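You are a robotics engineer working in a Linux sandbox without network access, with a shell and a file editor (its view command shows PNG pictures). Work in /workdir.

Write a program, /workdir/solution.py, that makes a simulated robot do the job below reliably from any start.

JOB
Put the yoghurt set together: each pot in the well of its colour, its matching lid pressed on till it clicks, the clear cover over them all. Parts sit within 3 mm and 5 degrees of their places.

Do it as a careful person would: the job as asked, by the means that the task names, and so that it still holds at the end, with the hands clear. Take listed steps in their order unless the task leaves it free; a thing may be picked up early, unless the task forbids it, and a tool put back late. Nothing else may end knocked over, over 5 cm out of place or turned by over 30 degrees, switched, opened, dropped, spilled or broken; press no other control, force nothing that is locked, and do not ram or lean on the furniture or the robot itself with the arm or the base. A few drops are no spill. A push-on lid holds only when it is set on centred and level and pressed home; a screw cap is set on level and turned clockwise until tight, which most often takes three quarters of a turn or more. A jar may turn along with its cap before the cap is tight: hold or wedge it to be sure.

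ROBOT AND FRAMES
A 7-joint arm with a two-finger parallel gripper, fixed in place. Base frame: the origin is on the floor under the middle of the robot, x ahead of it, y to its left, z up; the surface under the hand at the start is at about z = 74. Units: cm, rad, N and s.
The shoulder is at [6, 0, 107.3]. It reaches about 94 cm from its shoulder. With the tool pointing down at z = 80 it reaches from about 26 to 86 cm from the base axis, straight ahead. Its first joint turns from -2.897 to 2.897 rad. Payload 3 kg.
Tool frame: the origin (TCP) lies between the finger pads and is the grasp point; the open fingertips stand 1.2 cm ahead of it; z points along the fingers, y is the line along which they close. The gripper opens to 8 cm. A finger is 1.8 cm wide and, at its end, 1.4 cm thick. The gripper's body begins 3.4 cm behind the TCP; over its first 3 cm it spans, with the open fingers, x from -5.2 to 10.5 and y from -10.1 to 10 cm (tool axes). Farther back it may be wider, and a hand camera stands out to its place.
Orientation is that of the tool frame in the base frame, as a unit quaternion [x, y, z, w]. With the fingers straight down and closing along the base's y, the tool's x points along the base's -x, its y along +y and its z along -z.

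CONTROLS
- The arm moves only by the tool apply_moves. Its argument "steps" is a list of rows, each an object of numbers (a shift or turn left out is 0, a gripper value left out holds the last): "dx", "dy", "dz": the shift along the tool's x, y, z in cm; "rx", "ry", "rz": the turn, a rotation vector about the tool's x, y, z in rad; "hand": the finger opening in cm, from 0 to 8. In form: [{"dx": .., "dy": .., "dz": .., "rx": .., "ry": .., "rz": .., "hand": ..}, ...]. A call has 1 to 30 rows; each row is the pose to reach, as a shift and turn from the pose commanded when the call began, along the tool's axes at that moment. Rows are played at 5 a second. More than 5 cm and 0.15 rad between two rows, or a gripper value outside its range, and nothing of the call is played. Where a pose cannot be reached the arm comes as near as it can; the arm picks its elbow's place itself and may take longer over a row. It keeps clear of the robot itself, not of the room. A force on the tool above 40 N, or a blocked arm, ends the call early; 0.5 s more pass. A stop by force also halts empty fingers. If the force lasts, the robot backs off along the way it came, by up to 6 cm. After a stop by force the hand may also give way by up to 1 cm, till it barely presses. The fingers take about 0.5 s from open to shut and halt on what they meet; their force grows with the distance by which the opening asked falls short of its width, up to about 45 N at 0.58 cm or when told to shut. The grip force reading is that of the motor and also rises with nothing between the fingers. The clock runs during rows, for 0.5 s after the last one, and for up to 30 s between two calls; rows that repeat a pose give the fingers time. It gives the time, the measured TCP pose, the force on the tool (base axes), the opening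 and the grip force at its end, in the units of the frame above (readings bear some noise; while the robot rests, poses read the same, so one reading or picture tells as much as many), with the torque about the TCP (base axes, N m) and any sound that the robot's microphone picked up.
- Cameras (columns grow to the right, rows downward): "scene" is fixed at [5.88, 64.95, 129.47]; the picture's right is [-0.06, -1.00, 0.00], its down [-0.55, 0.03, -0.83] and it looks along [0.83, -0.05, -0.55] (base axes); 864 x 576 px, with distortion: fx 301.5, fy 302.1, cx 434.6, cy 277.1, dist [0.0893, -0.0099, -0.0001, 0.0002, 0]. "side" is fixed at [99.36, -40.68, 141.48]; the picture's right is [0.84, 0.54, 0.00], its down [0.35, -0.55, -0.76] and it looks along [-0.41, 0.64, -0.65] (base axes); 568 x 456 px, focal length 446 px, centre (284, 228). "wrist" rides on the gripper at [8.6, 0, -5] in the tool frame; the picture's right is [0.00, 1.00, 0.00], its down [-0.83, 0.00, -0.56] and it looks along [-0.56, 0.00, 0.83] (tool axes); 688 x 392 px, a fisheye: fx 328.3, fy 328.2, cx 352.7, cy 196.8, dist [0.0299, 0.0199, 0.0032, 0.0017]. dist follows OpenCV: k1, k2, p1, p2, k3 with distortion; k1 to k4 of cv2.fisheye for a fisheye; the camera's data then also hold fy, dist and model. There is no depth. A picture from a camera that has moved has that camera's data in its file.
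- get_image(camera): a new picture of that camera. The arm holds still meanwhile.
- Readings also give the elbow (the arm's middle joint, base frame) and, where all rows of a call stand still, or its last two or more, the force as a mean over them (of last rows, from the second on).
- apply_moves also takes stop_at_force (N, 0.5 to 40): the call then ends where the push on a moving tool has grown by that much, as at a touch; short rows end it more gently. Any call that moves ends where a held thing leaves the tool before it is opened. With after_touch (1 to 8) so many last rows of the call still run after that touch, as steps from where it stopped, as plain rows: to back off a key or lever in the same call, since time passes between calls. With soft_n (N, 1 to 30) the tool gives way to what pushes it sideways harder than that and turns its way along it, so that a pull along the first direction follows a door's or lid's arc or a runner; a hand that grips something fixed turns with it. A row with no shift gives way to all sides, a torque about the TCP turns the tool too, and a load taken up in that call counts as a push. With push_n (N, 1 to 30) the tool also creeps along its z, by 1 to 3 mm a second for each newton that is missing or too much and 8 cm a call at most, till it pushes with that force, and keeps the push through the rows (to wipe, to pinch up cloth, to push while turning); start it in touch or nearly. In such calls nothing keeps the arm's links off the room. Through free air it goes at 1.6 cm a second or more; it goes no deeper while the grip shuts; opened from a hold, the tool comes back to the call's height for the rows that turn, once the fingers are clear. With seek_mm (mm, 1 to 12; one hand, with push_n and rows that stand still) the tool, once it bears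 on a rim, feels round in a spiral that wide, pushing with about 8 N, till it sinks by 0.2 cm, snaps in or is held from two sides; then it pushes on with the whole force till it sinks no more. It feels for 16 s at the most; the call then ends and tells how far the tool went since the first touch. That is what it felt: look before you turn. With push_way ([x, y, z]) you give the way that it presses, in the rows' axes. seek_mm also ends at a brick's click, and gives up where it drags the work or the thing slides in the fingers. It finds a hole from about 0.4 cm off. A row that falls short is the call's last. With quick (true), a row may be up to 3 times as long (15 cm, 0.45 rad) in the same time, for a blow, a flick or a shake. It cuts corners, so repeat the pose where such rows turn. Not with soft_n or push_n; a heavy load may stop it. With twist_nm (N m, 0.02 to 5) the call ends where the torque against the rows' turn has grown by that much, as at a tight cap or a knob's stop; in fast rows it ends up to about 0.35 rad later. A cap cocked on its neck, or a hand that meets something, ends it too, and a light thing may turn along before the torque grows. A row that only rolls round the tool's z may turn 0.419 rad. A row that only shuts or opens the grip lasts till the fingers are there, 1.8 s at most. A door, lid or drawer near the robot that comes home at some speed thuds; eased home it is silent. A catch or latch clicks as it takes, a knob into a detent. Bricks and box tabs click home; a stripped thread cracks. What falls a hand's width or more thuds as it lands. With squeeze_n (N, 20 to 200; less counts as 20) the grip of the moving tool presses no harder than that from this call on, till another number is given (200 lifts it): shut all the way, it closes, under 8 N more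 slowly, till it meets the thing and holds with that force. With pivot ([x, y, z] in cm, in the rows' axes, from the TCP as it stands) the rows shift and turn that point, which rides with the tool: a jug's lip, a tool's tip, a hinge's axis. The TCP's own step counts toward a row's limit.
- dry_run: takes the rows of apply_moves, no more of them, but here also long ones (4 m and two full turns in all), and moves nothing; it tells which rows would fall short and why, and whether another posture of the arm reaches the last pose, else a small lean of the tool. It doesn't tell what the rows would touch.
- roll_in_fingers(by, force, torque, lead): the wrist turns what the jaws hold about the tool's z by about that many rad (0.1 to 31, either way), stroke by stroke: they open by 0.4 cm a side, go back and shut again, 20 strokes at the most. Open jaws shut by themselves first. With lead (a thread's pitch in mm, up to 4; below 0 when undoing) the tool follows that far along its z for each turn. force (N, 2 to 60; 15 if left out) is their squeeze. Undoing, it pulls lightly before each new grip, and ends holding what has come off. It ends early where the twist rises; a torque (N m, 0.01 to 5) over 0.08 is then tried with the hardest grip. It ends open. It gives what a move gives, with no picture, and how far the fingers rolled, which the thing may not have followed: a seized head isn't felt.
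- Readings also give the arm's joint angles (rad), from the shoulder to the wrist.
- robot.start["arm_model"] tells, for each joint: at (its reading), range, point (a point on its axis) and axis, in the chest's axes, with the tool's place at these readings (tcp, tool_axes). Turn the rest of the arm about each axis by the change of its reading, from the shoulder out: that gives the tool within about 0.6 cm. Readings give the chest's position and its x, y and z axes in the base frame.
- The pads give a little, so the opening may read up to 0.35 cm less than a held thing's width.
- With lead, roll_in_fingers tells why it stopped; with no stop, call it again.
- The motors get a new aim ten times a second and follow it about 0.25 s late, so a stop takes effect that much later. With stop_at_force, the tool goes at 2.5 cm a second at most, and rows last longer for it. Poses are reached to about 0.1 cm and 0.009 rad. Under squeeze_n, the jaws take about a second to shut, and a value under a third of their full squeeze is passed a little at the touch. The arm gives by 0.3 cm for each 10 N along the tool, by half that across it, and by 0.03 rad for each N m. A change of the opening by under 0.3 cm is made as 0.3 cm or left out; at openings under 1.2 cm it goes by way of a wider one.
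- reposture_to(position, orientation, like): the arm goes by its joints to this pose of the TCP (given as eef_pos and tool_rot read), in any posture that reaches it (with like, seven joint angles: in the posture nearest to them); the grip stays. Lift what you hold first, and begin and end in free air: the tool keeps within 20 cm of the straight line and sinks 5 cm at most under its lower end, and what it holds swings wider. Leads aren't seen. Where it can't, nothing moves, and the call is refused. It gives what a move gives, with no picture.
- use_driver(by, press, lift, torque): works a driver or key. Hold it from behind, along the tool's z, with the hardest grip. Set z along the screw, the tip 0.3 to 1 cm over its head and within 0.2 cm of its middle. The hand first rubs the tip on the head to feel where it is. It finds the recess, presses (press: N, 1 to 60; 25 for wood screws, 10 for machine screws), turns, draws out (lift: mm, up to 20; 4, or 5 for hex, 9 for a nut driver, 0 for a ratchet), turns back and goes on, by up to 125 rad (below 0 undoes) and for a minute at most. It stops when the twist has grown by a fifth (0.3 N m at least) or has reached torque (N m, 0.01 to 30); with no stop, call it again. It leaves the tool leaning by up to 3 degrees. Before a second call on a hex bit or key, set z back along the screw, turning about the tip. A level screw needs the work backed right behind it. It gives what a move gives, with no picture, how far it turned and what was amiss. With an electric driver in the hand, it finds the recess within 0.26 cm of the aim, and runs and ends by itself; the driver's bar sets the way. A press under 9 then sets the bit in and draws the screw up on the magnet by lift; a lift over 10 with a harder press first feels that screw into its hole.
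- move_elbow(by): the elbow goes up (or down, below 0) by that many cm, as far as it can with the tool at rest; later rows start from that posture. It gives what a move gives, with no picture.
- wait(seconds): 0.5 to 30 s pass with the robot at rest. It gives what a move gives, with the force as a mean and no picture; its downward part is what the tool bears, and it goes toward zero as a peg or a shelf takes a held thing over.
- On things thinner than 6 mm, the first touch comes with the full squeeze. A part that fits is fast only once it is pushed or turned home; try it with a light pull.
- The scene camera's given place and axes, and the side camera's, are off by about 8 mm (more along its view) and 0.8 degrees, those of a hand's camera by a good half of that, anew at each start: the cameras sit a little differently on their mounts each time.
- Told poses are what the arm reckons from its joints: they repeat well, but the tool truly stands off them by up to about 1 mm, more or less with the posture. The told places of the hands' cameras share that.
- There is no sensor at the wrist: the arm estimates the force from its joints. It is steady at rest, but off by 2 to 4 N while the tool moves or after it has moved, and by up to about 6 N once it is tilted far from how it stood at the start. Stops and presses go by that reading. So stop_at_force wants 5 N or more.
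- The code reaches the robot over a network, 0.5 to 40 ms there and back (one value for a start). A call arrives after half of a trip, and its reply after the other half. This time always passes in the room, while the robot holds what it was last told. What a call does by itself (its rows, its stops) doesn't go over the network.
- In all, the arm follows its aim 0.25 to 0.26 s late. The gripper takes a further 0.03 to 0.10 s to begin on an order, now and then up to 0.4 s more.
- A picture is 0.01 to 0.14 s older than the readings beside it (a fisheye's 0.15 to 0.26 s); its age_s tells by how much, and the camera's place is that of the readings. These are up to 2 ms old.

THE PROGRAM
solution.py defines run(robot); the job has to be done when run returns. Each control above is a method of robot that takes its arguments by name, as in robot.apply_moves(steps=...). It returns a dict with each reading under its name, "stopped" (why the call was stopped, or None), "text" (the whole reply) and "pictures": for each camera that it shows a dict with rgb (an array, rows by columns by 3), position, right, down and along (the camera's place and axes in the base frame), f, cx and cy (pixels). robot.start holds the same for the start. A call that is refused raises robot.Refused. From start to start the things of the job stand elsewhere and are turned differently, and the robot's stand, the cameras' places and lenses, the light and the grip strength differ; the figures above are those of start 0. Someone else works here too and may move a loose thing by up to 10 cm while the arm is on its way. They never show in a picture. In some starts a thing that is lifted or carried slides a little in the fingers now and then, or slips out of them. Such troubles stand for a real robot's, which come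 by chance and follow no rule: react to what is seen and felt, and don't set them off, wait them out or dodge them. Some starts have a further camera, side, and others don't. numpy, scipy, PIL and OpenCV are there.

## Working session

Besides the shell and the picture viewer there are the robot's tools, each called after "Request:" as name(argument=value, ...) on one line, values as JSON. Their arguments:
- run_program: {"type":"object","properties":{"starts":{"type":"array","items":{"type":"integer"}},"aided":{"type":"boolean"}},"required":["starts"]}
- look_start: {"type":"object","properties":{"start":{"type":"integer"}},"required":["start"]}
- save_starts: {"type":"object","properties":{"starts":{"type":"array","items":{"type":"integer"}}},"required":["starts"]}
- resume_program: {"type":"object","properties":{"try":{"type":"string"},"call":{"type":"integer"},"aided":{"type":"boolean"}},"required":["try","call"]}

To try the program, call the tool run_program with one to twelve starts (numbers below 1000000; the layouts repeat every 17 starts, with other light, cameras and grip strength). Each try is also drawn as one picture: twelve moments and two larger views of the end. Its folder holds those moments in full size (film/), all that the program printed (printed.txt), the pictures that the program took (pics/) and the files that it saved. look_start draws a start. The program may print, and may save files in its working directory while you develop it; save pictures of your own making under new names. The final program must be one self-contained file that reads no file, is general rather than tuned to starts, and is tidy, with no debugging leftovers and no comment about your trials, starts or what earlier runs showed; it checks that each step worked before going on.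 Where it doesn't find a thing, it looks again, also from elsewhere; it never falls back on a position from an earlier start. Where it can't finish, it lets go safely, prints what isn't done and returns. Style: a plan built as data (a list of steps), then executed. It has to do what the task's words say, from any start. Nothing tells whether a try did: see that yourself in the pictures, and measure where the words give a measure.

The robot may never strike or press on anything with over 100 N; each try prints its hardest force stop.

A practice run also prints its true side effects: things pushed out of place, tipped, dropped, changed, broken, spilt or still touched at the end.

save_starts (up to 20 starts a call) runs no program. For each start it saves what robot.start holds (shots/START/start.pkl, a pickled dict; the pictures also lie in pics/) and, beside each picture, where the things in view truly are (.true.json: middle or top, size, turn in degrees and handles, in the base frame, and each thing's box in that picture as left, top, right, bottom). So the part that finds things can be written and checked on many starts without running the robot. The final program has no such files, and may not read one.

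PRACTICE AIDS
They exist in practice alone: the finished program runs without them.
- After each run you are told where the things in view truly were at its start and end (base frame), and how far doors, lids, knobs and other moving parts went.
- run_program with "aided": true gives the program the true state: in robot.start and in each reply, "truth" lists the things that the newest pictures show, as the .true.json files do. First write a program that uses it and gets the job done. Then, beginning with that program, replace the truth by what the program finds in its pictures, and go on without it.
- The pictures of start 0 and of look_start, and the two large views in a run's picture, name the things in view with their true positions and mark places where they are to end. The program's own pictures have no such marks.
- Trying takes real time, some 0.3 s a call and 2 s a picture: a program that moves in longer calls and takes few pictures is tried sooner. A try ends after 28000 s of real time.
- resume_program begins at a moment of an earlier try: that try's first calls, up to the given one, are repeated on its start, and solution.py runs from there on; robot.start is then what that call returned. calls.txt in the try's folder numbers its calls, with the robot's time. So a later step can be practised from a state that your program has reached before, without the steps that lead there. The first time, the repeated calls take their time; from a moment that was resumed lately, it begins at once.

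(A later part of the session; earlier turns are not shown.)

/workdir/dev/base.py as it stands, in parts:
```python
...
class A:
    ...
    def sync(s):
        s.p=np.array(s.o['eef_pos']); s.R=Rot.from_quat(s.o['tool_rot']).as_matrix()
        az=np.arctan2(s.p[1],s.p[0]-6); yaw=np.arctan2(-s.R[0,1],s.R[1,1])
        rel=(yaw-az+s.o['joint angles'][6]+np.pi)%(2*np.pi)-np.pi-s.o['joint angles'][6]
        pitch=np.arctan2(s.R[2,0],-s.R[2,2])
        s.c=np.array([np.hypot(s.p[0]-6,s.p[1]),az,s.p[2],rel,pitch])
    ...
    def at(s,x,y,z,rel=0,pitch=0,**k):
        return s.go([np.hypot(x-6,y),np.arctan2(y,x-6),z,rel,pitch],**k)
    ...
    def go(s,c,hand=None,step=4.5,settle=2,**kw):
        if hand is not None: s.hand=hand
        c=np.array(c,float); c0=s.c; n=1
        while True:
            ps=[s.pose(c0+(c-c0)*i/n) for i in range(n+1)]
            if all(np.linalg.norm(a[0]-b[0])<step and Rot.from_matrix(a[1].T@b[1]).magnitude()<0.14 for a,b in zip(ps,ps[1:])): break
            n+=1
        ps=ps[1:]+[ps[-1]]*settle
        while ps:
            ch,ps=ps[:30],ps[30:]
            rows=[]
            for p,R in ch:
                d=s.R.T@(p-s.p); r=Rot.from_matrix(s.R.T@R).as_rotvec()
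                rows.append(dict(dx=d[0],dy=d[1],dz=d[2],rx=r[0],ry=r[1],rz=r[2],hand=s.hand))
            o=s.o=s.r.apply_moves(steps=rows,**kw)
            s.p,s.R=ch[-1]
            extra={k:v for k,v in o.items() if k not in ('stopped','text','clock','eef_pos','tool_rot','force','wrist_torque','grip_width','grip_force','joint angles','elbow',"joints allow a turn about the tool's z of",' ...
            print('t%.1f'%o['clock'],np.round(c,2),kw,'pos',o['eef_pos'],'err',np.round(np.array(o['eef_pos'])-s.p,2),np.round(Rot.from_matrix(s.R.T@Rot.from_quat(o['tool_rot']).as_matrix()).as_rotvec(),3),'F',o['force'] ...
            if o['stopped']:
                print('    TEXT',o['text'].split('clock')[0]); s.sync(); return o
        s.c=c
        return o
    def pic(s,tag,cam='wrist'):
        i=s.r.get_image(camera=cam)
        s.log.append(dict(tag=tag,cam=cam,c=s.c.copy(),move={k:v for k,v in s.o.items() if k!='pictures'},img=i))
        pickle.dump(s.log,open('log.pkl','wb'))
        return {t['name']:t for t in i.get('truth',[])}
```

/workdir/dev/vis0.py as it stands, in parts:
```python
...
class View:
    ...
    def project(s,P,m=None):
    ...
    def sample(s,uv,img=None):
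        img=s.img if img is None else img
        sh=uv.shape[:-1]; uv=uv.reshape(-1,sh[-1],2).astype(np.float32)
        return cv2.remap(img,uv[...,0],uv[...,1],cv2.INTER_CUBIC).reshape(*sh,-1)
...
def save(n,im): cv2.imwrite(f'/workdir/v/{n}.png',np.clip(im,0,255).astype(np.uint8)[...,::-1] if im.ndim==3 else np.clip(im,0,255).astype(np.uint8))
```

```bash
cd /workdir; cat > dev/t.py <<'E'
from vis0 import *
L=pickle.load(open('/workdir/runs/007_start0/log.pkl','rb'))
ims=[]
for l in L[1:-1]:
    v=View(l['img']['pictures']['scene']); p=np.array(l['move']['eef_pos']); R=Rot.from_quat(l['move']['tool_rot']).as_matrix()
    los=p-v.pos; los[2]=0; los/=np.linalg.norm(los); right=np.cross(los,[0,0,1])
    s=0.05; gx=np.arange(-14,14,s); gz=np.arange(24,-3,-s); X,Z=np.meshgrid(gx,gz)
    im=v.sample(v.project(p+X[...,None]*right+Z[...,None]*np.array([0,0,1.]))).clip(0,255).astype(np.uint8).copy()
    for x in range(-14,14,2): cv2.line(im,(int((x+14)/s),0),(int((x+14)/s),999),(255,0,0) if x==0 else (0,160,255),1)
    for z in range(-2,24,2): cv2.line(im,(0,int((24-z)/s)),(999,int((24-z)/s)),(255,0,0) if z%10==0 else (0,160,255),1)
    cv2.putText(im,'right=%s'%np.round(R.T@right,1),(5,20),0,.7,(255,255,0),2)
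    ims.append(im)
ims+=[ims[0]*0]*(-len(ims)%3)
save('a',np.vstack([np.hstack(ims[i:i+3]) for i in range(0,len(ims),3)]))
E
python3 dev/t.py
```

```text
(no output)
```

View /workdir/v/a.png

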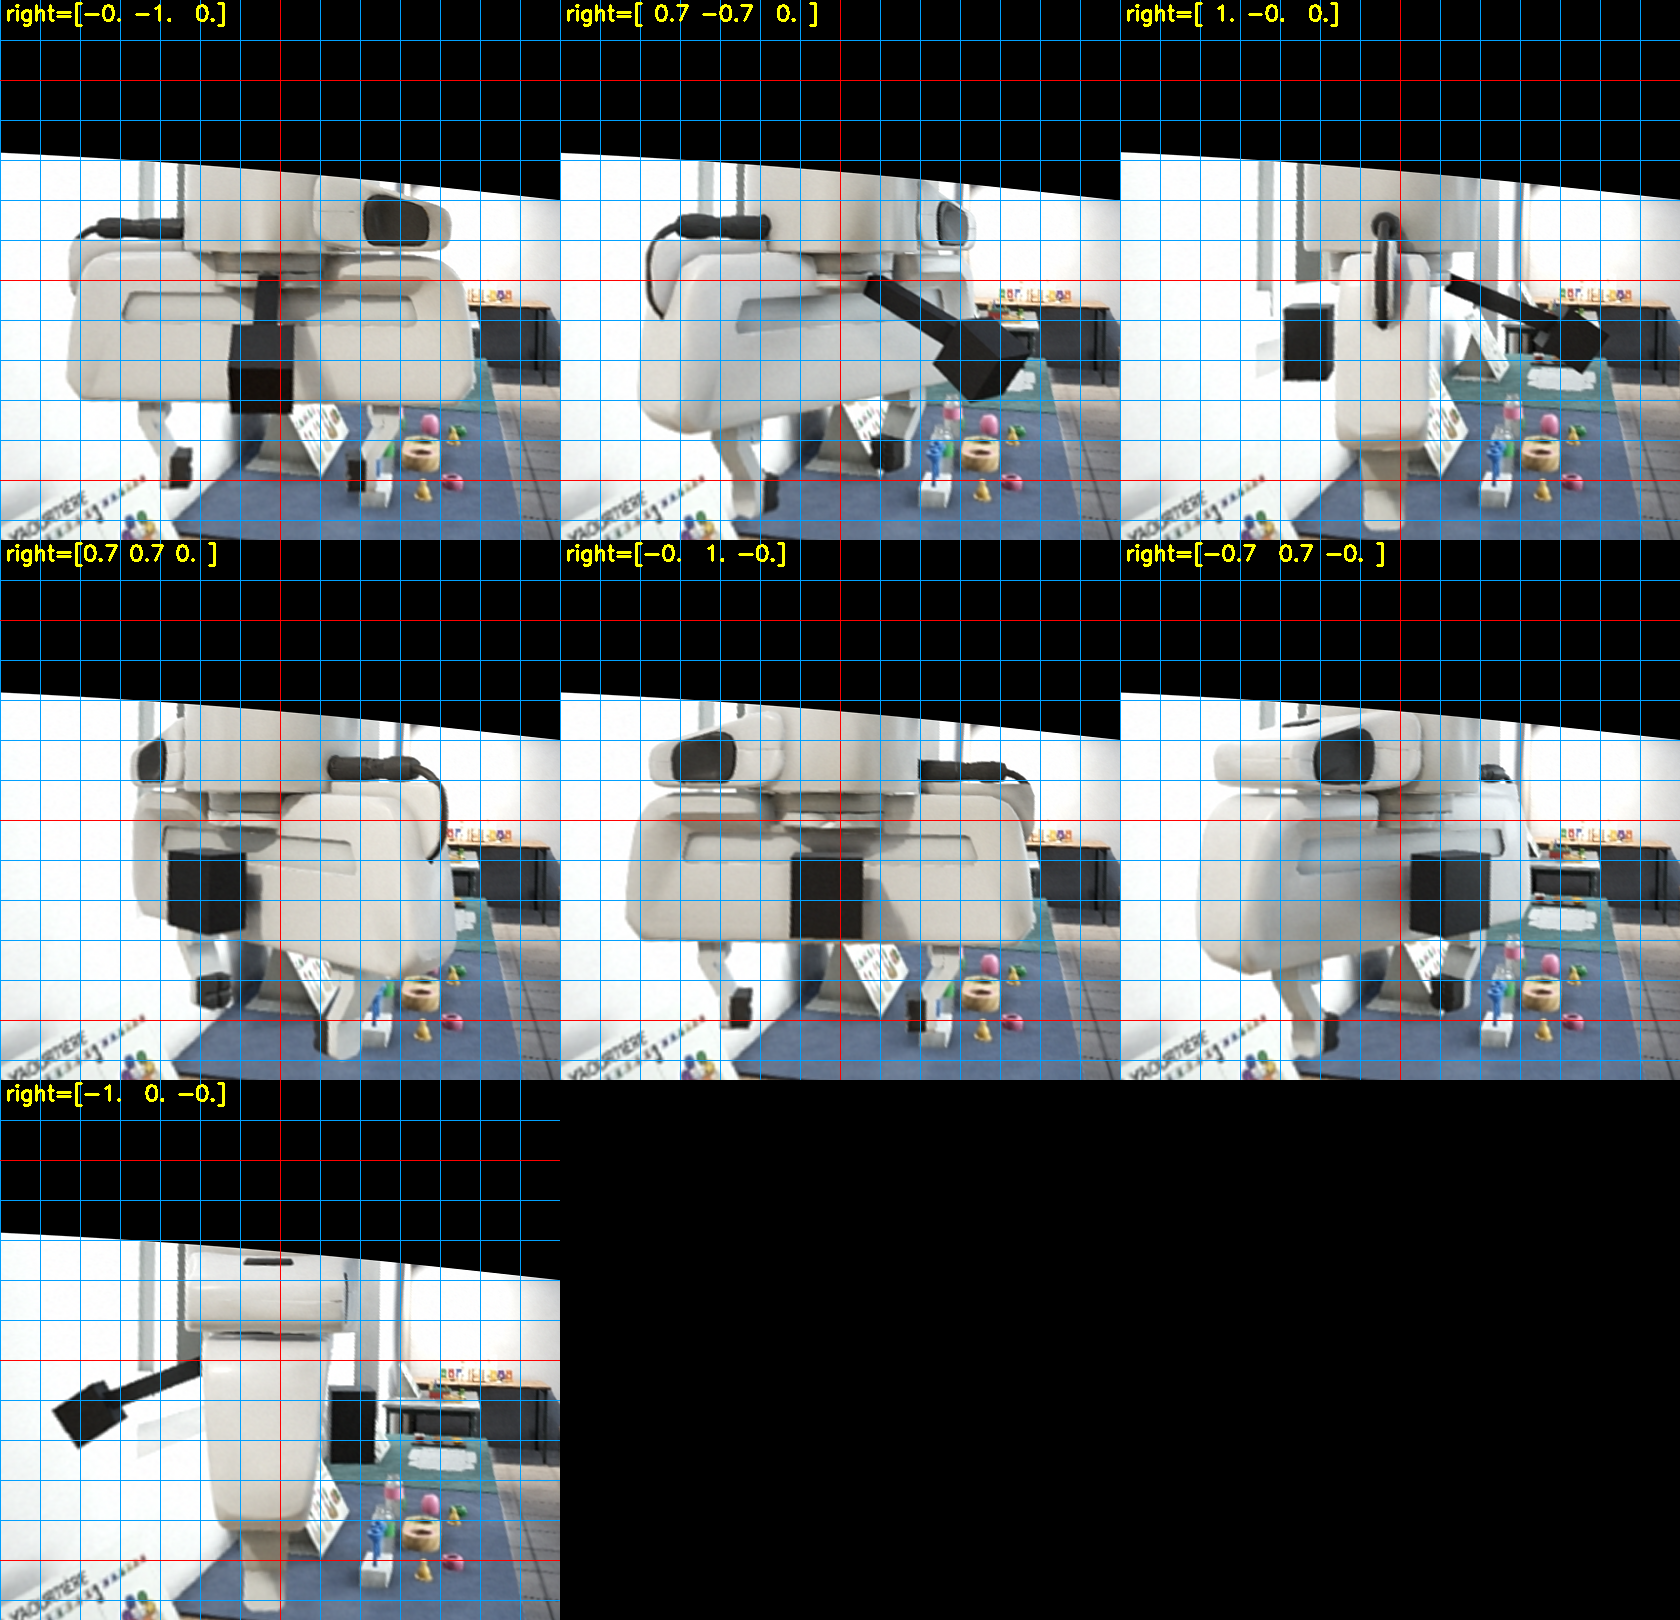

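```bash
cd /workdir; cat > dev/t.py <<'E'
from vis0 import *
ims=[]
for s in range(37):
    d=pickle.load(open(f'/workdir/shots/{s}/start.pkl','rb'))
    for a,b in (('side','scene'),('scene','side')):
        v=View(d['pictures'][a]); P=d['pictures'][b]['position']
        if (P-v.pos)@v.R[:,2]<5: continue
        uv=v.project(P); h,w=v.rgb.shape[:2]
        if 0<uv[0]<w and 0<uv[1]<h:
            im=v.rgb.copy(); cv2.circle(im,tuple(uv.astype(int)),20,(255,0,255),1); ims.append(cv2.resize(im,(568,456))); print(s,a,uv)
if ims: save('a',np.hstack(ims[:3]))
E
python3 dev/t.py
cat dev/base.py > solution.py; cat >> solution.py <<'E'
import builtins
def run(robot):
    global print
    print=lambda *a,**k:None
    a=A(robot)
    T={t['name']:t for t in robot.start['truth']}
    a.z(112)
    a.go([34,a.c[1],112,0,0],settle=0)
    for az in (1.5,0.9,0.3,-0.3):
        a.go([34,az,112,0,0]); a.pic('inner')
    for az in (-0.3,0.25,0.8,1.35):
        a.go([56,az,110,0,0]); a.pic('outer')
    m=np.array(T['yoghurt maker']['centre']); azm=np.arctan2(m[1],m[0]-6)
    for yaw,back,z in ((0,2,94),(1.3,2,94),(-1.3,2,94)):
        u=np.array([np.cos(azm+yaw),np.sin(azm+yaw)])
        a.at(*(m[:2]-back*u),z,yaw); a.pic('cal')
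E
```

```text
12 side [112.27973338  92.16111805]
20 side [477.69487611 399.10410631]
33 side [227.64812164  29.11130501]
```

View /workdir/v/a.png

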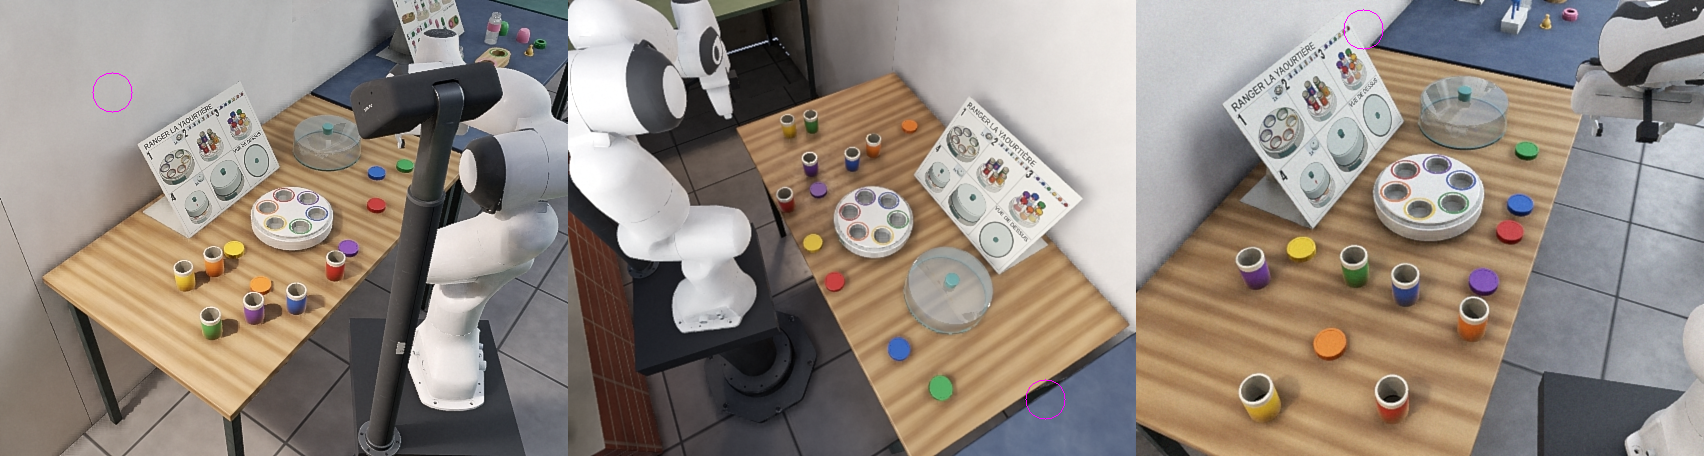

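Request:
run_program(starts=[0,1,2,3,4,5,6,7,8,9,10,11], aided=true)

```text
start 0: the program ran to its end; ended at 32 s after 24 calls; force stops 0; side effects: none; picture: runs/008_start0/film.png
truly, at the start (base frame, cm): yoghurt maker middle [64.1, 33.5, 76.7], turned 139.0 degrees; red stoneware pot middle [39.5, 36.8, 77.5], turned -168.0 degrees; orange stoneware pot middle [55.1, 63.1, 77.5], turned 166.0 degrees; yellow stoneware pot middle [43.6, 57.4, 77.5], turned 57.0 degrees; green stoneware pot middle [56.0, 74.1, 77.5], turned 102.0 degrees; blue stoneware pot middle [30.6, 57.9, 77.5], turned 120.0 degrees; purple stoneware pot middle [53.2, 54.7, 77.5], turned 45.0 degrees; clear dome cover middle [88.0, 15.5, 78.9], turned -46.0 degrees; red pot lid middle [69.6, 5.3, 74.7], turned 111.0 degrees; orange pot lid middle [31.1, 42.5, 74.7], turned 145.0 degrees; yellow pot lid middle [39.0, 48.1, 74.7], turned -31.0 degrees; green pot lid middle [83.4, -5.1, 74.7], turned 114.0 degrees; blue pot lid middle [59.2, 14.5, 74.7], turned -137.0 degrees; purple pot lid middle [52.1, 19.7, 74.7], turned 58.0 degrees
truly, at the end (base frame, cm): yoghurt maker middle [64.1, 33.5, 76.7], turned 139.0 degrees; red stoneware pot middle [39.5, 36.8, 77.5], turned -168.0 degrees; orange stoneware pot middle [55.1, 63.1, 77.5], turned 166.0 degrees; yellow stoneware pot middle [43.6, 57.4, 77.5], turned 57.0 degrees; green stoneware pot middle [56.0, 74.1, 77.5], turned 102.0 degrees; blue stoneware pot middle [30.6, 57.9, 77.5], turned 120.0 degrees; purple stoneware pot middle [53.2, 54.7, 77.5], turned 45.0 degrees; clear dome cover middle [88.0, 15.5, 78.9], turned -46.0 degrees; red pot lid middle [69.6, 5.3, 74.7], turned 111.0 degrees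; orange pot lid middle [31.1, 42.5, 74.7], turned 145.0 degrees; yellow pot lid middle [39.0, 48.1, 74.7], turned -31.0 degrees; green pot lid middle [83.4, -5.1, 74.7], turned 114.0 degrees; blue pot lid middle [59.2, 14.5, 74.7], turned -137.0 degrees; purple pot lid middle [52.1, 19.7, 74.7], turned 58.0 degrees; leaflet middle [82.9, 51.8, 87.3], turned -41.0 degrees

start 1: the program ran to its end; ended at 32 s after 24 calls; force stops 0; side effects: none; picture: runs/008_start1/film.png
truly, at the start (base frame, cm): yoghurt maker middle [63.4, 13.0, 76.7], turned -56.0 degrees; red stoneware pot middle [71.8, 31.3, 77.5], turned -102.0 degrees; orange stoneware pot middle [60.8, 32.3, 77.5], turned 46.0 degrees; yellow stoneware pot middle [38.9, 44.7, 77.5], turned -46.0 degrees; green stoneware pot middle [71.4, 47.2, 77.5], turned 151.0 degrees; blue stoneware pot middle [48.9, 3.6, 77.5], turned 149.0 degrees; purple stoneware pot middle [38.0, 24.4, 77.5], turned 99.0 degrees; clear dome cover middle [83.6, -6.5, 78.9], turned -48.0 degrees; red pot lid middle [61.2, -11.6, 74.7], turned 5.0 degrees; orange pot lid middle [32.3, 32.0, 74.7], turned 96.0 degrees; yellow pot lid middle [46.9, 35.4, 74.7], turned 37.0 degrees; green pot lid middle [87.5, -26.0, 74.7], turned 39.0 degrees; blue pot lid middle [71.6, -21.3, 74.7], turned -15.0 degrees; purple pot lid middle [67.8, 55.6, 74.7], turned 26.0 degrees
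truly, at the end (base frame, cm): yoghurt maker middle [63.4, 13.0, 76.7], turned -56.0 degrees; red stoneware pot middle [71.8, 31.3, 77.5], turned -102.0 degrees; orange stoneware pot middle [60.8, 32.3, 77.5], turned 46.0 degrees; yellow stoneware pot middle [38.9, 44.7, 77.5], turned -46.0 degrees; green stoneware pot middle [71.4, 47.2, 77.5], turned 151.0 degrees; blue stoneware pot middle [48.9, 3.6, 77.5], turned 149.0 degrees; purple stoneware pot middle [38.0, 24.4, 77.5], turned 99.0 degrees; clear dome cover middle [83.6, -6.5, 78.9], turned -48.0 degrees; red pot lid middle [61.2, -11.6, 74.7], turned 5.0 degrees; orange pot lid middle [32.3, 32.0, 74.7], turned 96.0 degrees; yellow pot lid middle [46.9, 35.4, 74.7], turned 37.0 degrees; green pot lid middle [87.5, -26.0, 74.7], turned 39.0 degrees; blue pot lid middle [71.6, -21.3, 74.7], turned -15.0 degrees; purple pot lid middle [67.8, 55.6, 74.7], turned 26.0 degrees; leaflet middle [94.1, 26.4, 87.3], turned -53.0 degrees

start 2: the program ran to its end; ended at 31 s after 24 calls; force stops 0; side effects: none; picture: runs/008_start2/film.png
truly, at the start (base frame, cm): yoghurt maker middle [44.6, 36.6, 76.7], turned -49.0 degrees; red stoneware pot middle [30.7, 62.9, 77.5], turned 8.0 degrees; orange stoneware pot middle [22.5, 72.2, 77.5], turned -29.0 degrees; yellow stoneware pot middle [9.7, 71.5, 77.5], turned 152.0 degrees; green stoneware pot middle [20.0, 82.4, 77.5], turned 171.0 degrees; blue stoneware pot middle [39.7, 59.4, 77.5], turned 131.0 degrees; purple stoneware pot middle [61.8, 43.0, 77.5], turned -13.0 degrees; clear dome cover middle [65.6, 14.3, 78.9], turned -59.0 degrees; red pot lid middle [35.5, 19.9, 74.7], turned 32.0 degrees; orange pot lid middle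 [16.6, 57.5, 74.7], turned 85.0 degrees; yellow pot lid middle [26.1, 52.8, 74.7], turned -65.0 degrees; green pot lid middle [55.7, -2.9, 74.7], turned -62.0 degrees; blue pot lid middle [47.8, 3.8, 74.7], turned -3.0 degrees; purple pot lid middle [37.1, 70.9, 74.7], turned -174.0 degrees
truly, at the end (base frame, cm): yoghurt maker middle [44.6, 36.6, 76.7], turned -49.0 degrees; red stoneware pot middle [30.7, 62.9, 77.5], turned 8.0 degrees; orange stoneware pot middle [22.5, 72.2, 77.5], turned -29.0 degrees; yellow stoneware pot middle [9.7, 71.5, 77.5], turned 152.0 degrees; green stoneware pot middle [20.0, 82.4, 77.5], turned 171.0 degrees; blue stoneware pot middle [39.7, 59.4, 77.5], turned 131.0 degrees; purple stoneware pot middle [61.8, 43.0, 77.5], turned -13.0 degrees; clear dome cover middle [65.6, 14.3, 78.9], turned -59.0 degrees; red pot lid middle [35.5, 19.9, 74.7], turned 32.0 degrees; orange pot lid middle [16.6, 57.5, 74.7], turned 85.0 degrees; yellow pot lid middle [26.1, 52.8, 74.7], turned -65.0 degrees; green pot lid middle [55.7, -2.9, 74.7], turned -62.0 degrees; blue pot lid middle [47.8, 3.8, 74.7], turned -3.0 degrees; purple pot lid middle [37.1, 70.9, 74.7], turned -174.0 degrees; leaflet middle [69.4, 59.0, 87.3], turned -51.0 degrees

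start 3: the program ran to its end; ended at 31 s after 24 calls; force stops 0; side effects: none; picture: runs/008_start3/film.png
truly, at the start (base frame, cm): yoghurt maker middle [51.2, 9.0, 76.7], turned -89.0 degrees; red stoneware pot middle [27.9, 24.1, 77.5], turned 91.0 degrees; orange stoneware pot middle [61.3, 37.1, 77.5], turned 147.0 degrees; yellow stoneware pot middle [36.0, 55.2, 77.5], turned -91.0 degrees; green stoneware pot middle [44.2, 55.0, 77.5], turned 31.0 degrees; blue stoneware pot middle [52.6, 33.4, 77.5], turned 2.0 degrees; purple stoneware pot middle [38.8, 35.7, 77.5], turned -82.0 degrees; clear dome cover middle [62.7, -18.2, 78.9], turned -156.0 degrees; red pot lid middle [34.5, -5.6, 74.7], turned 173.0 degrees; orange pot lid middle [78.0, 44.3, 74.7], turned 119.0 degrees; yellow pot lid middle [32.0, 8.3, 74.7], turned 81.0 degrees; green pot lid middle [50.8, -40.3, 74.7], turned 68.0 degrees; blue pot lid middle [44.7, -28.5, 74.7], turned -41.0 degrees; purple pot lid middle [38.9, 26.8, 74.7], turned 37.0 degrees
truly, at the end (base frame, cm): yoghurt maker middle [51.2, 9.0, 76.7], turned -89.0 degrees; red stoneware pot middle [27.9, 24.1, 77.5], turned 91.0 degrees; orange stoneware pot middle [61.3, 37.1, 77.5], turned 147.0 degrees; yellow stoneware pot middle [36.0, 55.2, 77.5], turned -91.0 degrees; green stoneware pot middle [44.2, 55.0, 77.5], turned 31.0 degrees; blue stoneware pot middle [52.6, 33.4, 77.5], turned 2.0 degrees; purple stoneware pot middle [38.8, 35.7, 77.5], turned -82.0 degrees; clear dome cover middle [62.7, -18.2, 78.9], turned -156.0 degrees; red pot lid middle [34.5, -5.6, 74.7], turned 173.0 degrees; orange pot lid middle [78.0, 44.3, 74.7], turned 119.0 degrees; yellow pot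 lid middle [32.0, 8.3, 74.7], turned 81.0 degrees; green pot lid middle [50.8, -40.3, 74.7], turned 68.0 degrees; blue pot lid middle [44.7, -28.5, 74.7], turned -41.0 degrees; purple pot lid middle [38.9, 26.8, 74.7], turned 37.0 degrees; leaflet middle [84.6, 4.6, 87.3], turned -78.0 degrees

start 4: the program ran to its end; ended at 30 s after 24 calls; force stops 0; side effects: none; picture: runs/008_start4/film.png
truly, at the start (base frame, cm): yoghurt maker middle [40.3, 64.9, 76.7], turned 179.0 degrees; red stoneware pot middle [-4.3, 58.3, 77.5], turned 83.0 degrees; orange stoneware pot middle [5.4, 82.3, 77.5], turned 45.0 degrees; yellow stoneware pot middle [15.9, 45.1, 77.5], turned -175.0 degrees; green stoneware pot middle [8.1, 73.6, 77.5], turned -164.0 degrees; blue stoneware pot middle [18.3, 54.8, 77.5], turned -44.0 degrees; purple stoneware pot middle [16.0, 68.1, 77.5], turned -52.0 degrees; clear dome cover middle [69.9, 57.4, 78.9], turned -13.0 degrees; red pot lid middle [48.1, 46.4, 74.7], turned 100.0 degrees; orange pot lid middle [36.9, 47.6, 74.7], turned -173.0 degrees; yellow pot lid middle [5.8, 65.5, 74.7], turned 74.0 degrees; green pot lid middle [78.9, 36.9, 74.7], turned -52.0 degrees; blue pot lid middle [64.5, 38.7, 74.7], turned 158.0 degrees; purple pot lid middle [7.1, 48.3, 74.7], turned 164.0 degrees
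truly, at the end (base frame, cm): yoghurt maker middle [40.3, 64.9, 76.7], turned 179.0 degrees; red stoneware pot middle [-4.3, 58.3, 77.5], turned 83.0 degrees; orange stoneware pot middle [5.4, 82.3, 77.5], turned 45.0 degrees; yellow stoneware pot middle [15.9, 45.1, 77.5], turned -175.0 degrees; green stoneware pot middle [8.1, 73.6, 77.5], turned -164.0 degrees; blue stoneware pot middle [18.3, 54.8, 77.5], turned -44.0 degrees; purple stoneware pot middle [16.0, 68.1, 77.5], turned -52.0 degrees; clear dome cover middle [69.9, 57.4, 78.9], turned -13.0 degrees; red pot lid middle [48.1, 46.4, 74.7], turned 100.0 degrees; orange pot lid middle [36.9, 47.6, 74.7], turned -173.0 degrees; yellow pot lid middle [5.8, 65.5, 74.7], turned 74.0 degrees; green pot lid middle [78.9, 36.9, 74.7], turned -52.0 degrees; blue pot lid middle [64.5, 38.7, 74.7], turned 158.0 degrees; purple pot lid middle [7.1, 48.3, 74.7], turned 164.0 degrees; leaflet middle [37.5, 90.4, 87.3], turned -3.0 degrees

start 5: the program ran to its end; ended at 31 s after 24 calls; force stops 0; side effects: none; picture: runs/008_start5/film.png
truly, at the start (base frame, cm): yoghurt maker middle [57.8, 45.9, 76.7], turned -31.0 degrees; red stoneware pot middle [27.5, 43.8, 77.5], turned 89.0 degrees; orange stoneware pot middle [49.2, 64.3, 77.5], turned -34.0 degrees; yellow stoneware pot middle [16.1, 54.3, 77.5], turned -78.0 degrees; green stoneware pot middle [44.7, 81.4, 77.5], turned 51.0 degrees; blue stoneware pot middle [39.8, 36.2, 77.5], turned -127.0 degrees; purple stoneware pot middle [38.5, 47.9, 77.5], turned 119.0 degrees; clear dome cover middle [85.4, 32.5, 78.9], turned -37.0 degrees; red pot lid middle [74.9, 16.3, 74.7], turned -9.0 degrees; orange pot lid middle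 [36.7, 70.1, 74.7], turned 164.0 degrees; yellow pot lid middle [23.4, 64.2, 74.7], turned -68.0 degrees; green pot lid middle [83.7, 12.6, 74.7], turned 61.0 degrees; blue pot lid middle [55.5, 26.3, 74.7], turned 56.0 degrees; purple pot lid middle [31.4, 58.2, 74.7], turned 53.0 degrees
truly, at the end (base frame, cm): yoghurt maker middle [57.8, 45.9, 76.7], turned -31.0 degrees; red stoneware pot middle [27.5, 43.8, 77.5], turned 89.0 degrees; orange stoneware pot middle [49.2, 64.3, 77.5], turned -34.0 degrees; yellow stoneware pot middle [16.1, 54.3, 77.5], turned -78.0 degrees; green stoneware pot middle [44.7, 81.4, 77.5], turned 51.0 degrees; blue stoneware pot middle [39.8, 36.2, 77.5], turned -127.0 degrees; purple stoneware pot middle [38.5, 47.9, 77.5], turned 119.0 degrees; clear dome cover middle [85.4, 32.5, 78.9], turned -37.0 degrees; red pot lid middle [74.9, 16.3, 74.7], turned -9.0 degrees; orange pot lid middle [36.7, 70.1, 74.7], turned 164.0 degrees; yellow pot lid middle [23.4, 64.2, 74.7], turned -68.0 degrees; green pot lid middle [83.7, 12.6, 74.7], turned 61.0 degrees; blue pot lid middle [55.5, 26.3, 74.7], turned 56.0 degrees; purple pot lid middle [31.4, 58.2, 74.7], turned 53.0 degrees; leaflet middle [80.4, 67.2, 87.3], turned -20.0 degrees

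start 6: the program ran to its end; ended at 31 s after 24 calls; force stops 0; side effects: none; picture: runs/008_start6/film.png
truly, at the start (base frame, cm): yoghurt maker middle [47.5, 32.3, 76.7], turned 142.0 degrees; red stoneware pot middle [11.2, 62.2, 77.5], turned -136.0 degrees; orange stoneware pot middle [42.2, 59.6, 77.5], turned 170.0 degrees; yellow stoneware pot middle [20.4, 67.7, 77.5], turned -171.0 degrees; green stoneware pot middle [47.3, 78.6, 77.5], turned 178.0 degrees; blue stoneware pot middle [64.8, 44.7, 77.5], turned 2.0 degrees; purple stoneware pot middle [55.7, 49.9, 77.5], turned 37.0 degrees; clear dome cover middle [79.5, 25.9, 78.9], turned -34.0 degrees; red pot lid middle [58.3, 16.3, 74.7], turned -23.0 degrees; orange pot lid middle [9.9, 45.1, 74.7], turned -91.0 degrees; yellow pot lid middle [26.3, 33.5, 74.7], turned 38.0 degrees; green pot lid middle [77.1, 5.1, 74.7], turned -46.0 degrees; blue pot lid middle [64.9, 12.1, 74.7], turned -123.0 degrees; purple pot lid middle [28.1, 51.9, 74.7], turned -170.0 degrees
truly, at the end (base frame, cm): yoghurt maker middle [47.5, 32.3, 76.7], turned 142.0 degrees; red stoneware pot middle [11.2, 62.2, 77.5], turned -136.0 degrees; orange stoneware pot middle [42.2, 59.6, 77.5], turned 170.0 degrees; yellow stoneware pot middle [20.4, 67.7, 77.5], turned -171.0 degrees; green stoneware pot middle [47.3, 78.6, 77.5], turned 178.0 degrees; blue stoneware pot middle [64.8, 44.7, 77.5], turned 2.0 degrees; purple stoneware pot middle [55.7, 49.9, 77.5], turned 37.0 degrees; clear dome cover middle [79.5, 25.9, 78.9], turned -34.0 degrees; red pot lid middle [58.3, 16.3, 74.7], turned -23.0 degrees; orange pot lid middle [9.9, 45.1, 74.7], turned -91.0 degrees; yellow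 pot lid middle [26.3, 33.5, 74.7], turned 38.0 degrees; green pot lid middle [77.1, 5.1, 74.7], turned -46.0 degrees; blue pot lid middle [64.9, 12.1, 74.7], turned -123.0 degrees; purple pot lid middle [28.1, 51.9, 74.7], turned -170.0 degrees; leaflet middle [70.1, 64.2, 87.3], turned -31.0 degrees

start 7: the program ran to its end; ended at 31 s after 24 calls; force stops 0; side effects: none; picture: runs/008_start7/film.png
truly, at the start (base frame, cm): yoghurt maker middle [61.0, 37.8, 76.7], turned -28.0 degrees; red stoneware pot middle [25.3, 62.1, 77.5], turned 45.0 degrees; orange stoneware pot middle [38.7, 50.7, 77.5], turned 39.0 degrees; yellow stoneware pot middle [20.0, 47.5, 77.5], turned -101.0 degrees; green stoneware pot middle [32.8, 68.9, 77.5], turned -79.0 degrees; blue stoneware pot middle [37.4, 42.2, 77.5], turned -32.0 degrees; purple stoneware pot middle [26.9, 41.5, 77.5], turned -169.0 degrees; clear dome cover middle [94.6, 18.8, 78.9], turned 134.0 degrees; red pot lid middle [54.1, 17.9, 74.7], turned -28.0 degrees; orange pot lid middle [47.8, 24.4, 74.7], turned -35.0 degrees; yellow pot lid middle [37.8, 31.6, 74.7], turned 51.0 degrees; green pot lid middle [85.0, -1.4, 74.7], turned -147.0 degrees; blue pot lid middle [71.5, 19.1, 74.7], turned -15.0 degrees; purple pot lid middle [51.0, 56.1, 74.7], turned -146.0 degrees
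truly, at the end (base frame, cm): yoghurt maker middle [61.0, 37.8, 76.7], turned -28.0 degrees; red stoneware pot middle [25.3, 62.1, 77.5], turned 45.0 degrees; orange stoneware pot middle [38.7, 50.7, 77.5], turned 39.0 degrees; yellow stoneware pot middle [20.0, 47.5, 77.5], turned -101.0 degrees; green stoneware pot middle [32.8, 68.9, 77.5], turned -79.0 degrees; blue stoneware pot middle [37.4, 42.2, 77.5], turned -32.0 degrees; purple stoneware pot middle [26.9, 41.5, 77.5], turned -169.0 degrees; clear dome cover middle [94.6, 18.8, 78.9], turned 134.0 degrees; red pot lid middle [54.1, 17.9, 74.7], turned -28.0 degrees; orange pot lid middle [47.8, 24.4, 74.7], turned -35.0 degrees; yellow pot lid middle [37.8, 31.6, 74.7], turned 51.0 degrees; green pot lid middle [85.0, -1.4, 74.7], turned -147.0 degrees; blue pot lid middle [71.5, 19.1, 74.7], turned -15.0 degrees; purple pot lid middle [51.0, 56.1, 74.7], turned -146.0 degrees; leaflet middle [69.4, 66.2, 87.3], turned -32.0 degrees

start 8: the program ran to its end; ended at 31 s after 24 calls; force stops 0; side effects: none; picture: runs/008_start8/film.png
truly, at the start (base frame, cm): yoghurt maker middle [55.5, 33.6, 76.7], turned -31.0 degrees; red stoneware pot middle [41.4, 22.5, 77.5], turned 157.0 degrees; orange stoneware pot middle [45.9, 55.5, 77.5], turned 138.0 degrees; yellow stoneware pot middle [21.8, 40.6, 77.5], turned -85.0 degrees; green stoneware pot middle [23.3, 61.2, 77.5], turned 76.0 degrees; blue stoneware pot middle [37.0, 72.6, 77.5], turned -135.0 degrees; purple stoneware pot middle [39.7, 60.6, 77.5], turned -27.0 degrees; clear dome cover middle [86.9, 20.5, 78.9], turned -32.0 degrees; red pot lid middle [59.1, 9.1, 74.7], turned 179.0 degrees; orange pot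 lid middle [14.1, 46.0, 74.7], turned -56.0 degrees; yellow pot lid middle [38.9, 49.6, 74.7], turned -31.0 degrees; green pot lid middle [75.2, 2.0, 74.7], turned -156.0 degrees; blue pot lid middle [70.6, 9.9, 74.7], turned -33.0 degrees; purple pot lid middle [36.6, 37.3, 74.7], turned 80.0 degrees; leaflet middle [72.0, 60.4, 87.3], turned -31.0 degrees
truly, at the end (base frame, cm): yoghurt maker middle [55.5, 33.6, 76.7], turned -31.0 degrees; red stoneware pot middle [41.4, 22.5, 77.5], turned 157.0 degrees; orange stoneware pot middle [45.9, 55.5, 77.5], turned 138.0 degrees; yellow stoneware pot middle [21.8, 40.6, 77.5], turned -85.0 degrees; green stoneware pot middle [23.3, 61.2, 77.5], turned 76.0 degrees; blue stoneware pot middle [37.0, 72.6, 77.5], turned -135.0 degrees; purple stoneware pot middle [39.7, 60.6, 77.5], turned -27.0 degrees; clear dome cover middle [86.9, 20.5, 78.9], turned -32.0 degrees; red pot lid middle [59.1, 9.1, 74.7], turned 179.0 degrees; orange pot lid middle [14.1, 46.0, 74.7], turned -56.0 degrees; yellow pot lid middle [38.9, 49.6, 74.7], turned -31.0 degrees; green pot lid middle [75.2, 2.0, 74.7], turned -156.0 degrees; blue pot lid middle [70.6, 9.9, 74.7], turned -33.0 degrees; purple pot lid middle [36.6, 37.3, 74.7], turned 80.0 degrees; leaflet middle [72.0, 60.4, 87.3], turned -31.0 degrees

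start 9: the program ran to its end; ended at 31 s after 24 calls; force stops 0; side effects: none; picture: runs/008_start9/film.png
truly, at the start (base frame, cm): yoghurt maker middle [55.1, 19.6, 76.7], turned -55.0 degrees; red stoneware pot middle [30.7, 45.3, 77.5], turned -52.0 degrees; orange stoneware pot middle [25.2, 39.1, 77.5], turned -95.0 degrees; yellow stoneware pot middle [28.7, 61.6, 77.5], turned 166.0 degrees; green stoneware pot middle [32.1, 23.3, 77.5], turned 30.0 degrees; blue stoneware pot middle [53.1, -1.9, 77.5], turned -76.0 degrees; purple stoneware pot middle [68.3, 33.1, 77.5], turned 59.0 degrees; clear dome cover middle [78.1, -0.4, 78.9], turned -53.0 degrees; red pot lid middle [56.4, -12.0, 74.7], turned 35.0 degrees; orange pot lid middle [44.2, 65.9, 74.7], turned -68.0 degrees; yellow pot lid middle [47.6, 37.0, 74.7], turned 30.0 degrees; green pot lid middle [63.6, -9.1, 74.7], turned -56.0 degrees; blue pot lid middle [79.4, -23.9, 74.7], turned 122.0 degrees; purple pot lid middle [50.2, 54.8, 74.7], turned -168.0 degrees
truly, at the end (base frame, cm): yoghurt maker middle [55.1, 19.6, 76.7], turned -55.0 degrees; red stoneware pot middle [30.7, 45.3, 77.5], turned -52.0 degrees; orange stoneware pot middle [25.2, 39.1, 77.5], turned -95.0 degrees; yellow stoneware pot middle [28.7, 61.6, 77.5], turned 166.0 degrees; green stoneware pot middle [32.1, 23.3, 77.5], turned 30.0 degrees; blue stoneware pot middle [53.1, -1.9, 77.5], turned -76.0 degrees; purple stoneware pot middle [68.3, 33.1, 77.5], turned 59.0 degrees; clear dome cover middle [78.1, -0.4, 78.9], turned -53.0 degrees; red pot lid middle [56.4, -12.0, 74.7], turned 35.0 degrees; orange pot lid middle [44.2, 65.9, 74.7], turned -68.0 degrees; yellow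 pot lid middle [47.6, 37.0, 74.7], turned 30.0 degrees; green pot lid middle [63.6, -9.1, 74.7], turned -56.0 degrees; blue pot lid middle [79.4, -23.9, 74.7], turned 122.0 degrees; purple pot lid middle [50.2, 54.8, 74.7], turned -168.0 degrees; leaflet middle [85.5, 36.4, 87.3], turned -54.0 degrees

start 10: the program ran to its end; ended at 32 s after 24 calls; force stops 0; side effects: none; picture: runs/008_start10/film.png
truly, at the start (base frame, cm): yoghurt maker middle [66.2, 7.6, 76.7], turned 36.0 degrees; red stoneware pot middle [42.4, 18.3, 77.5], turned -170.0 degrees; orange stoneware pot middle [72.4, 29.9, 77.5], turned -59.0 degrees; yellow stoneware pot middle [57.8, 38.8, 77.5], turned -130.0 degrees; green stoneware pot middle [58.6, 54.9, 77.5], turned -83.0 degrees; blue stoneware pot middle [55.7, 23.0, 77.5], turned 134.0 degrees; purple stoneware pot middle [44.9, 32.5, 77.5], turned -72.0 degrees; clear dome cover middle [94.8, -12.9, 78.9], turned -43.0 degrees; red pot lid middle [64.6, -14.7, 74.7], turned 118.0 degrees; orange pot lid middle [46.5, 55.6, 74.7], turned 94.0 degrees; yellow pot lid middle [62.4, 46.3, 74.7], turned 140.0 degrees; green pot lid middle [77.5, -28.9, 74.7], turned 169.0 degrees; blue pot lid middle [71.9, -20.4, 74.7], turned 130.0 degrees; purple pot lid middle [40.4, 41.9, 74.7], turned 136.0 degrees
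truly, at the end (base frame, cm): yoghurt maker middle [66.2, 7.6, 76.7], turned 36.0 degrees; red stoneware pot middle [42.4, 18.3, 77.5], turned -170.0 degrees; orange stoneware pot middle [72.4, 29.9, 77.5], turned -59.0 degrees; yellow stoneware pot middle [57.8, 38.8, 77.5], turned -130.0 degrees; green stoneware pot middle [58.6, 54.9, 77.5], turned -83.0 degrees; blue stoneware pot middle [55.7, 23.0, 77.5], turned 134.0 degrees; purple stoneware pot middle [44.9, 32.5, 77.5], turned -72.0 degrees; clear dome cover middle [94.8, -12.9, 78.9], turned -43.0 degrees; red pot lid middle [64.6, -14.7, 74.7], turned 118.0 degrees; orange pot lid middle [46.5, 55.6, 74.7], turned 94.0 degrees; yellow pot lid middle [62.4, 46.3, 74.7], turned 140.0 degrees; green pot lid middle [77.5, -28.9, 74.7], turned 169.0 degrees; blue pot lid middle [71.9, -20.4, 74.7], turned 130.0 degrees; purple pot lid middle [40.4, 41.9, 74.7], turned 136.0 degrees; leaflet middle [91.3, 31.6, 87.3], turned -53.0 degrees

start 11: the program ran to its end; ended at 32 s after 24 calls; force stops 0; side effects: none; picture: runs/008_start11/film.png
truly, at the start (base frame, cm): yoghurt maker middle [71.1, 15.9, 76.7], turned -49.0 degrees; red stoneware pot middle [69.9, 38.9, 77.5], turned -148.0 degrees; orange stoneware pot middle [42.9, 29.6, 77.5], turned 88.0 degrees; yellow stoneware pot middle [32.2, 47.8, 77.5], turned 37.0 degrees; green stoneware pot middle [61.7, 56.1, 77.5], turned -142.0 degrees; blue stoneware pot middle [61.0, 45.1, 77.5], turned -166.0 degrees; purple stoneware pot middle [33.9, 34.7, 77.5], turned -112.0 degrees; clear dome cover middle [94.5, -1.5, 78.9], turned 141.0 degrees; red pot lid middle [52.0, 10.1, 74.7], turned 38.0 degrees; orange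 pot lid middle [52.4, 58.1, 74.7], turned 137.0 degrees; yellow pot lid middle [58.9, 33.8, 74.7], turned -26.0 degrees; green pot lid middle [85.7, -19.3, 74.7], turned 121.0 degrees; blue pot lid middle [71.4, -9.8, 74.7], turned 149.0 degrees; purple pot lid middle [52.3, 41.0, 74.7], turned -67.0 degrees
truly, at the end (base frame, cm): yoghurt maker middle [71.1, 15.9, 76.7], turned -49.0 degrees; red stoneware pot middle [69.9, 38.9, 77.5], turned -148.0 degrees; orange stoneware pot middle [42.9, 29.6, 77.5], turned 88.0 degrees; yellow stoneware pot middle [32.2, 47.8, 77.5], turned 37.0 degrees; green stoneware pot middle [61.7, 56.1, 77.5], turned -142.0 degrees; blue stoneware pot middle [61.0, 45.1, 77.5], turned -166.0 degrees; purple stoneware pot middle [33.9, 34.7, 77.5], turned -112.0 degrees; clear dome cover middle [94.5, -1.5, 78.9], turned 141.0 degrees; red pot lid middle [52.0, 10.1, 74.7], turned 38.0 degrees; orange pot lid middle [52.4, 58.1, 74.7], turned 137.0 degrees; yellow pot lid middle [58.9, 33.8, 74.7], turned -26.0 degrees; green pot lid middle [85.7, -19.3, 74.7], turned 121.0 degrees; blue pot lid middle [71.4, -9.8, 74.7], turned 149.0 degrees; purple pot lid middle [52.3, 41.0, 74.7], turned -67.0 degrees; leaflet middle [91.0, 42.8, 87.3], turned -45.0 degrees
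```

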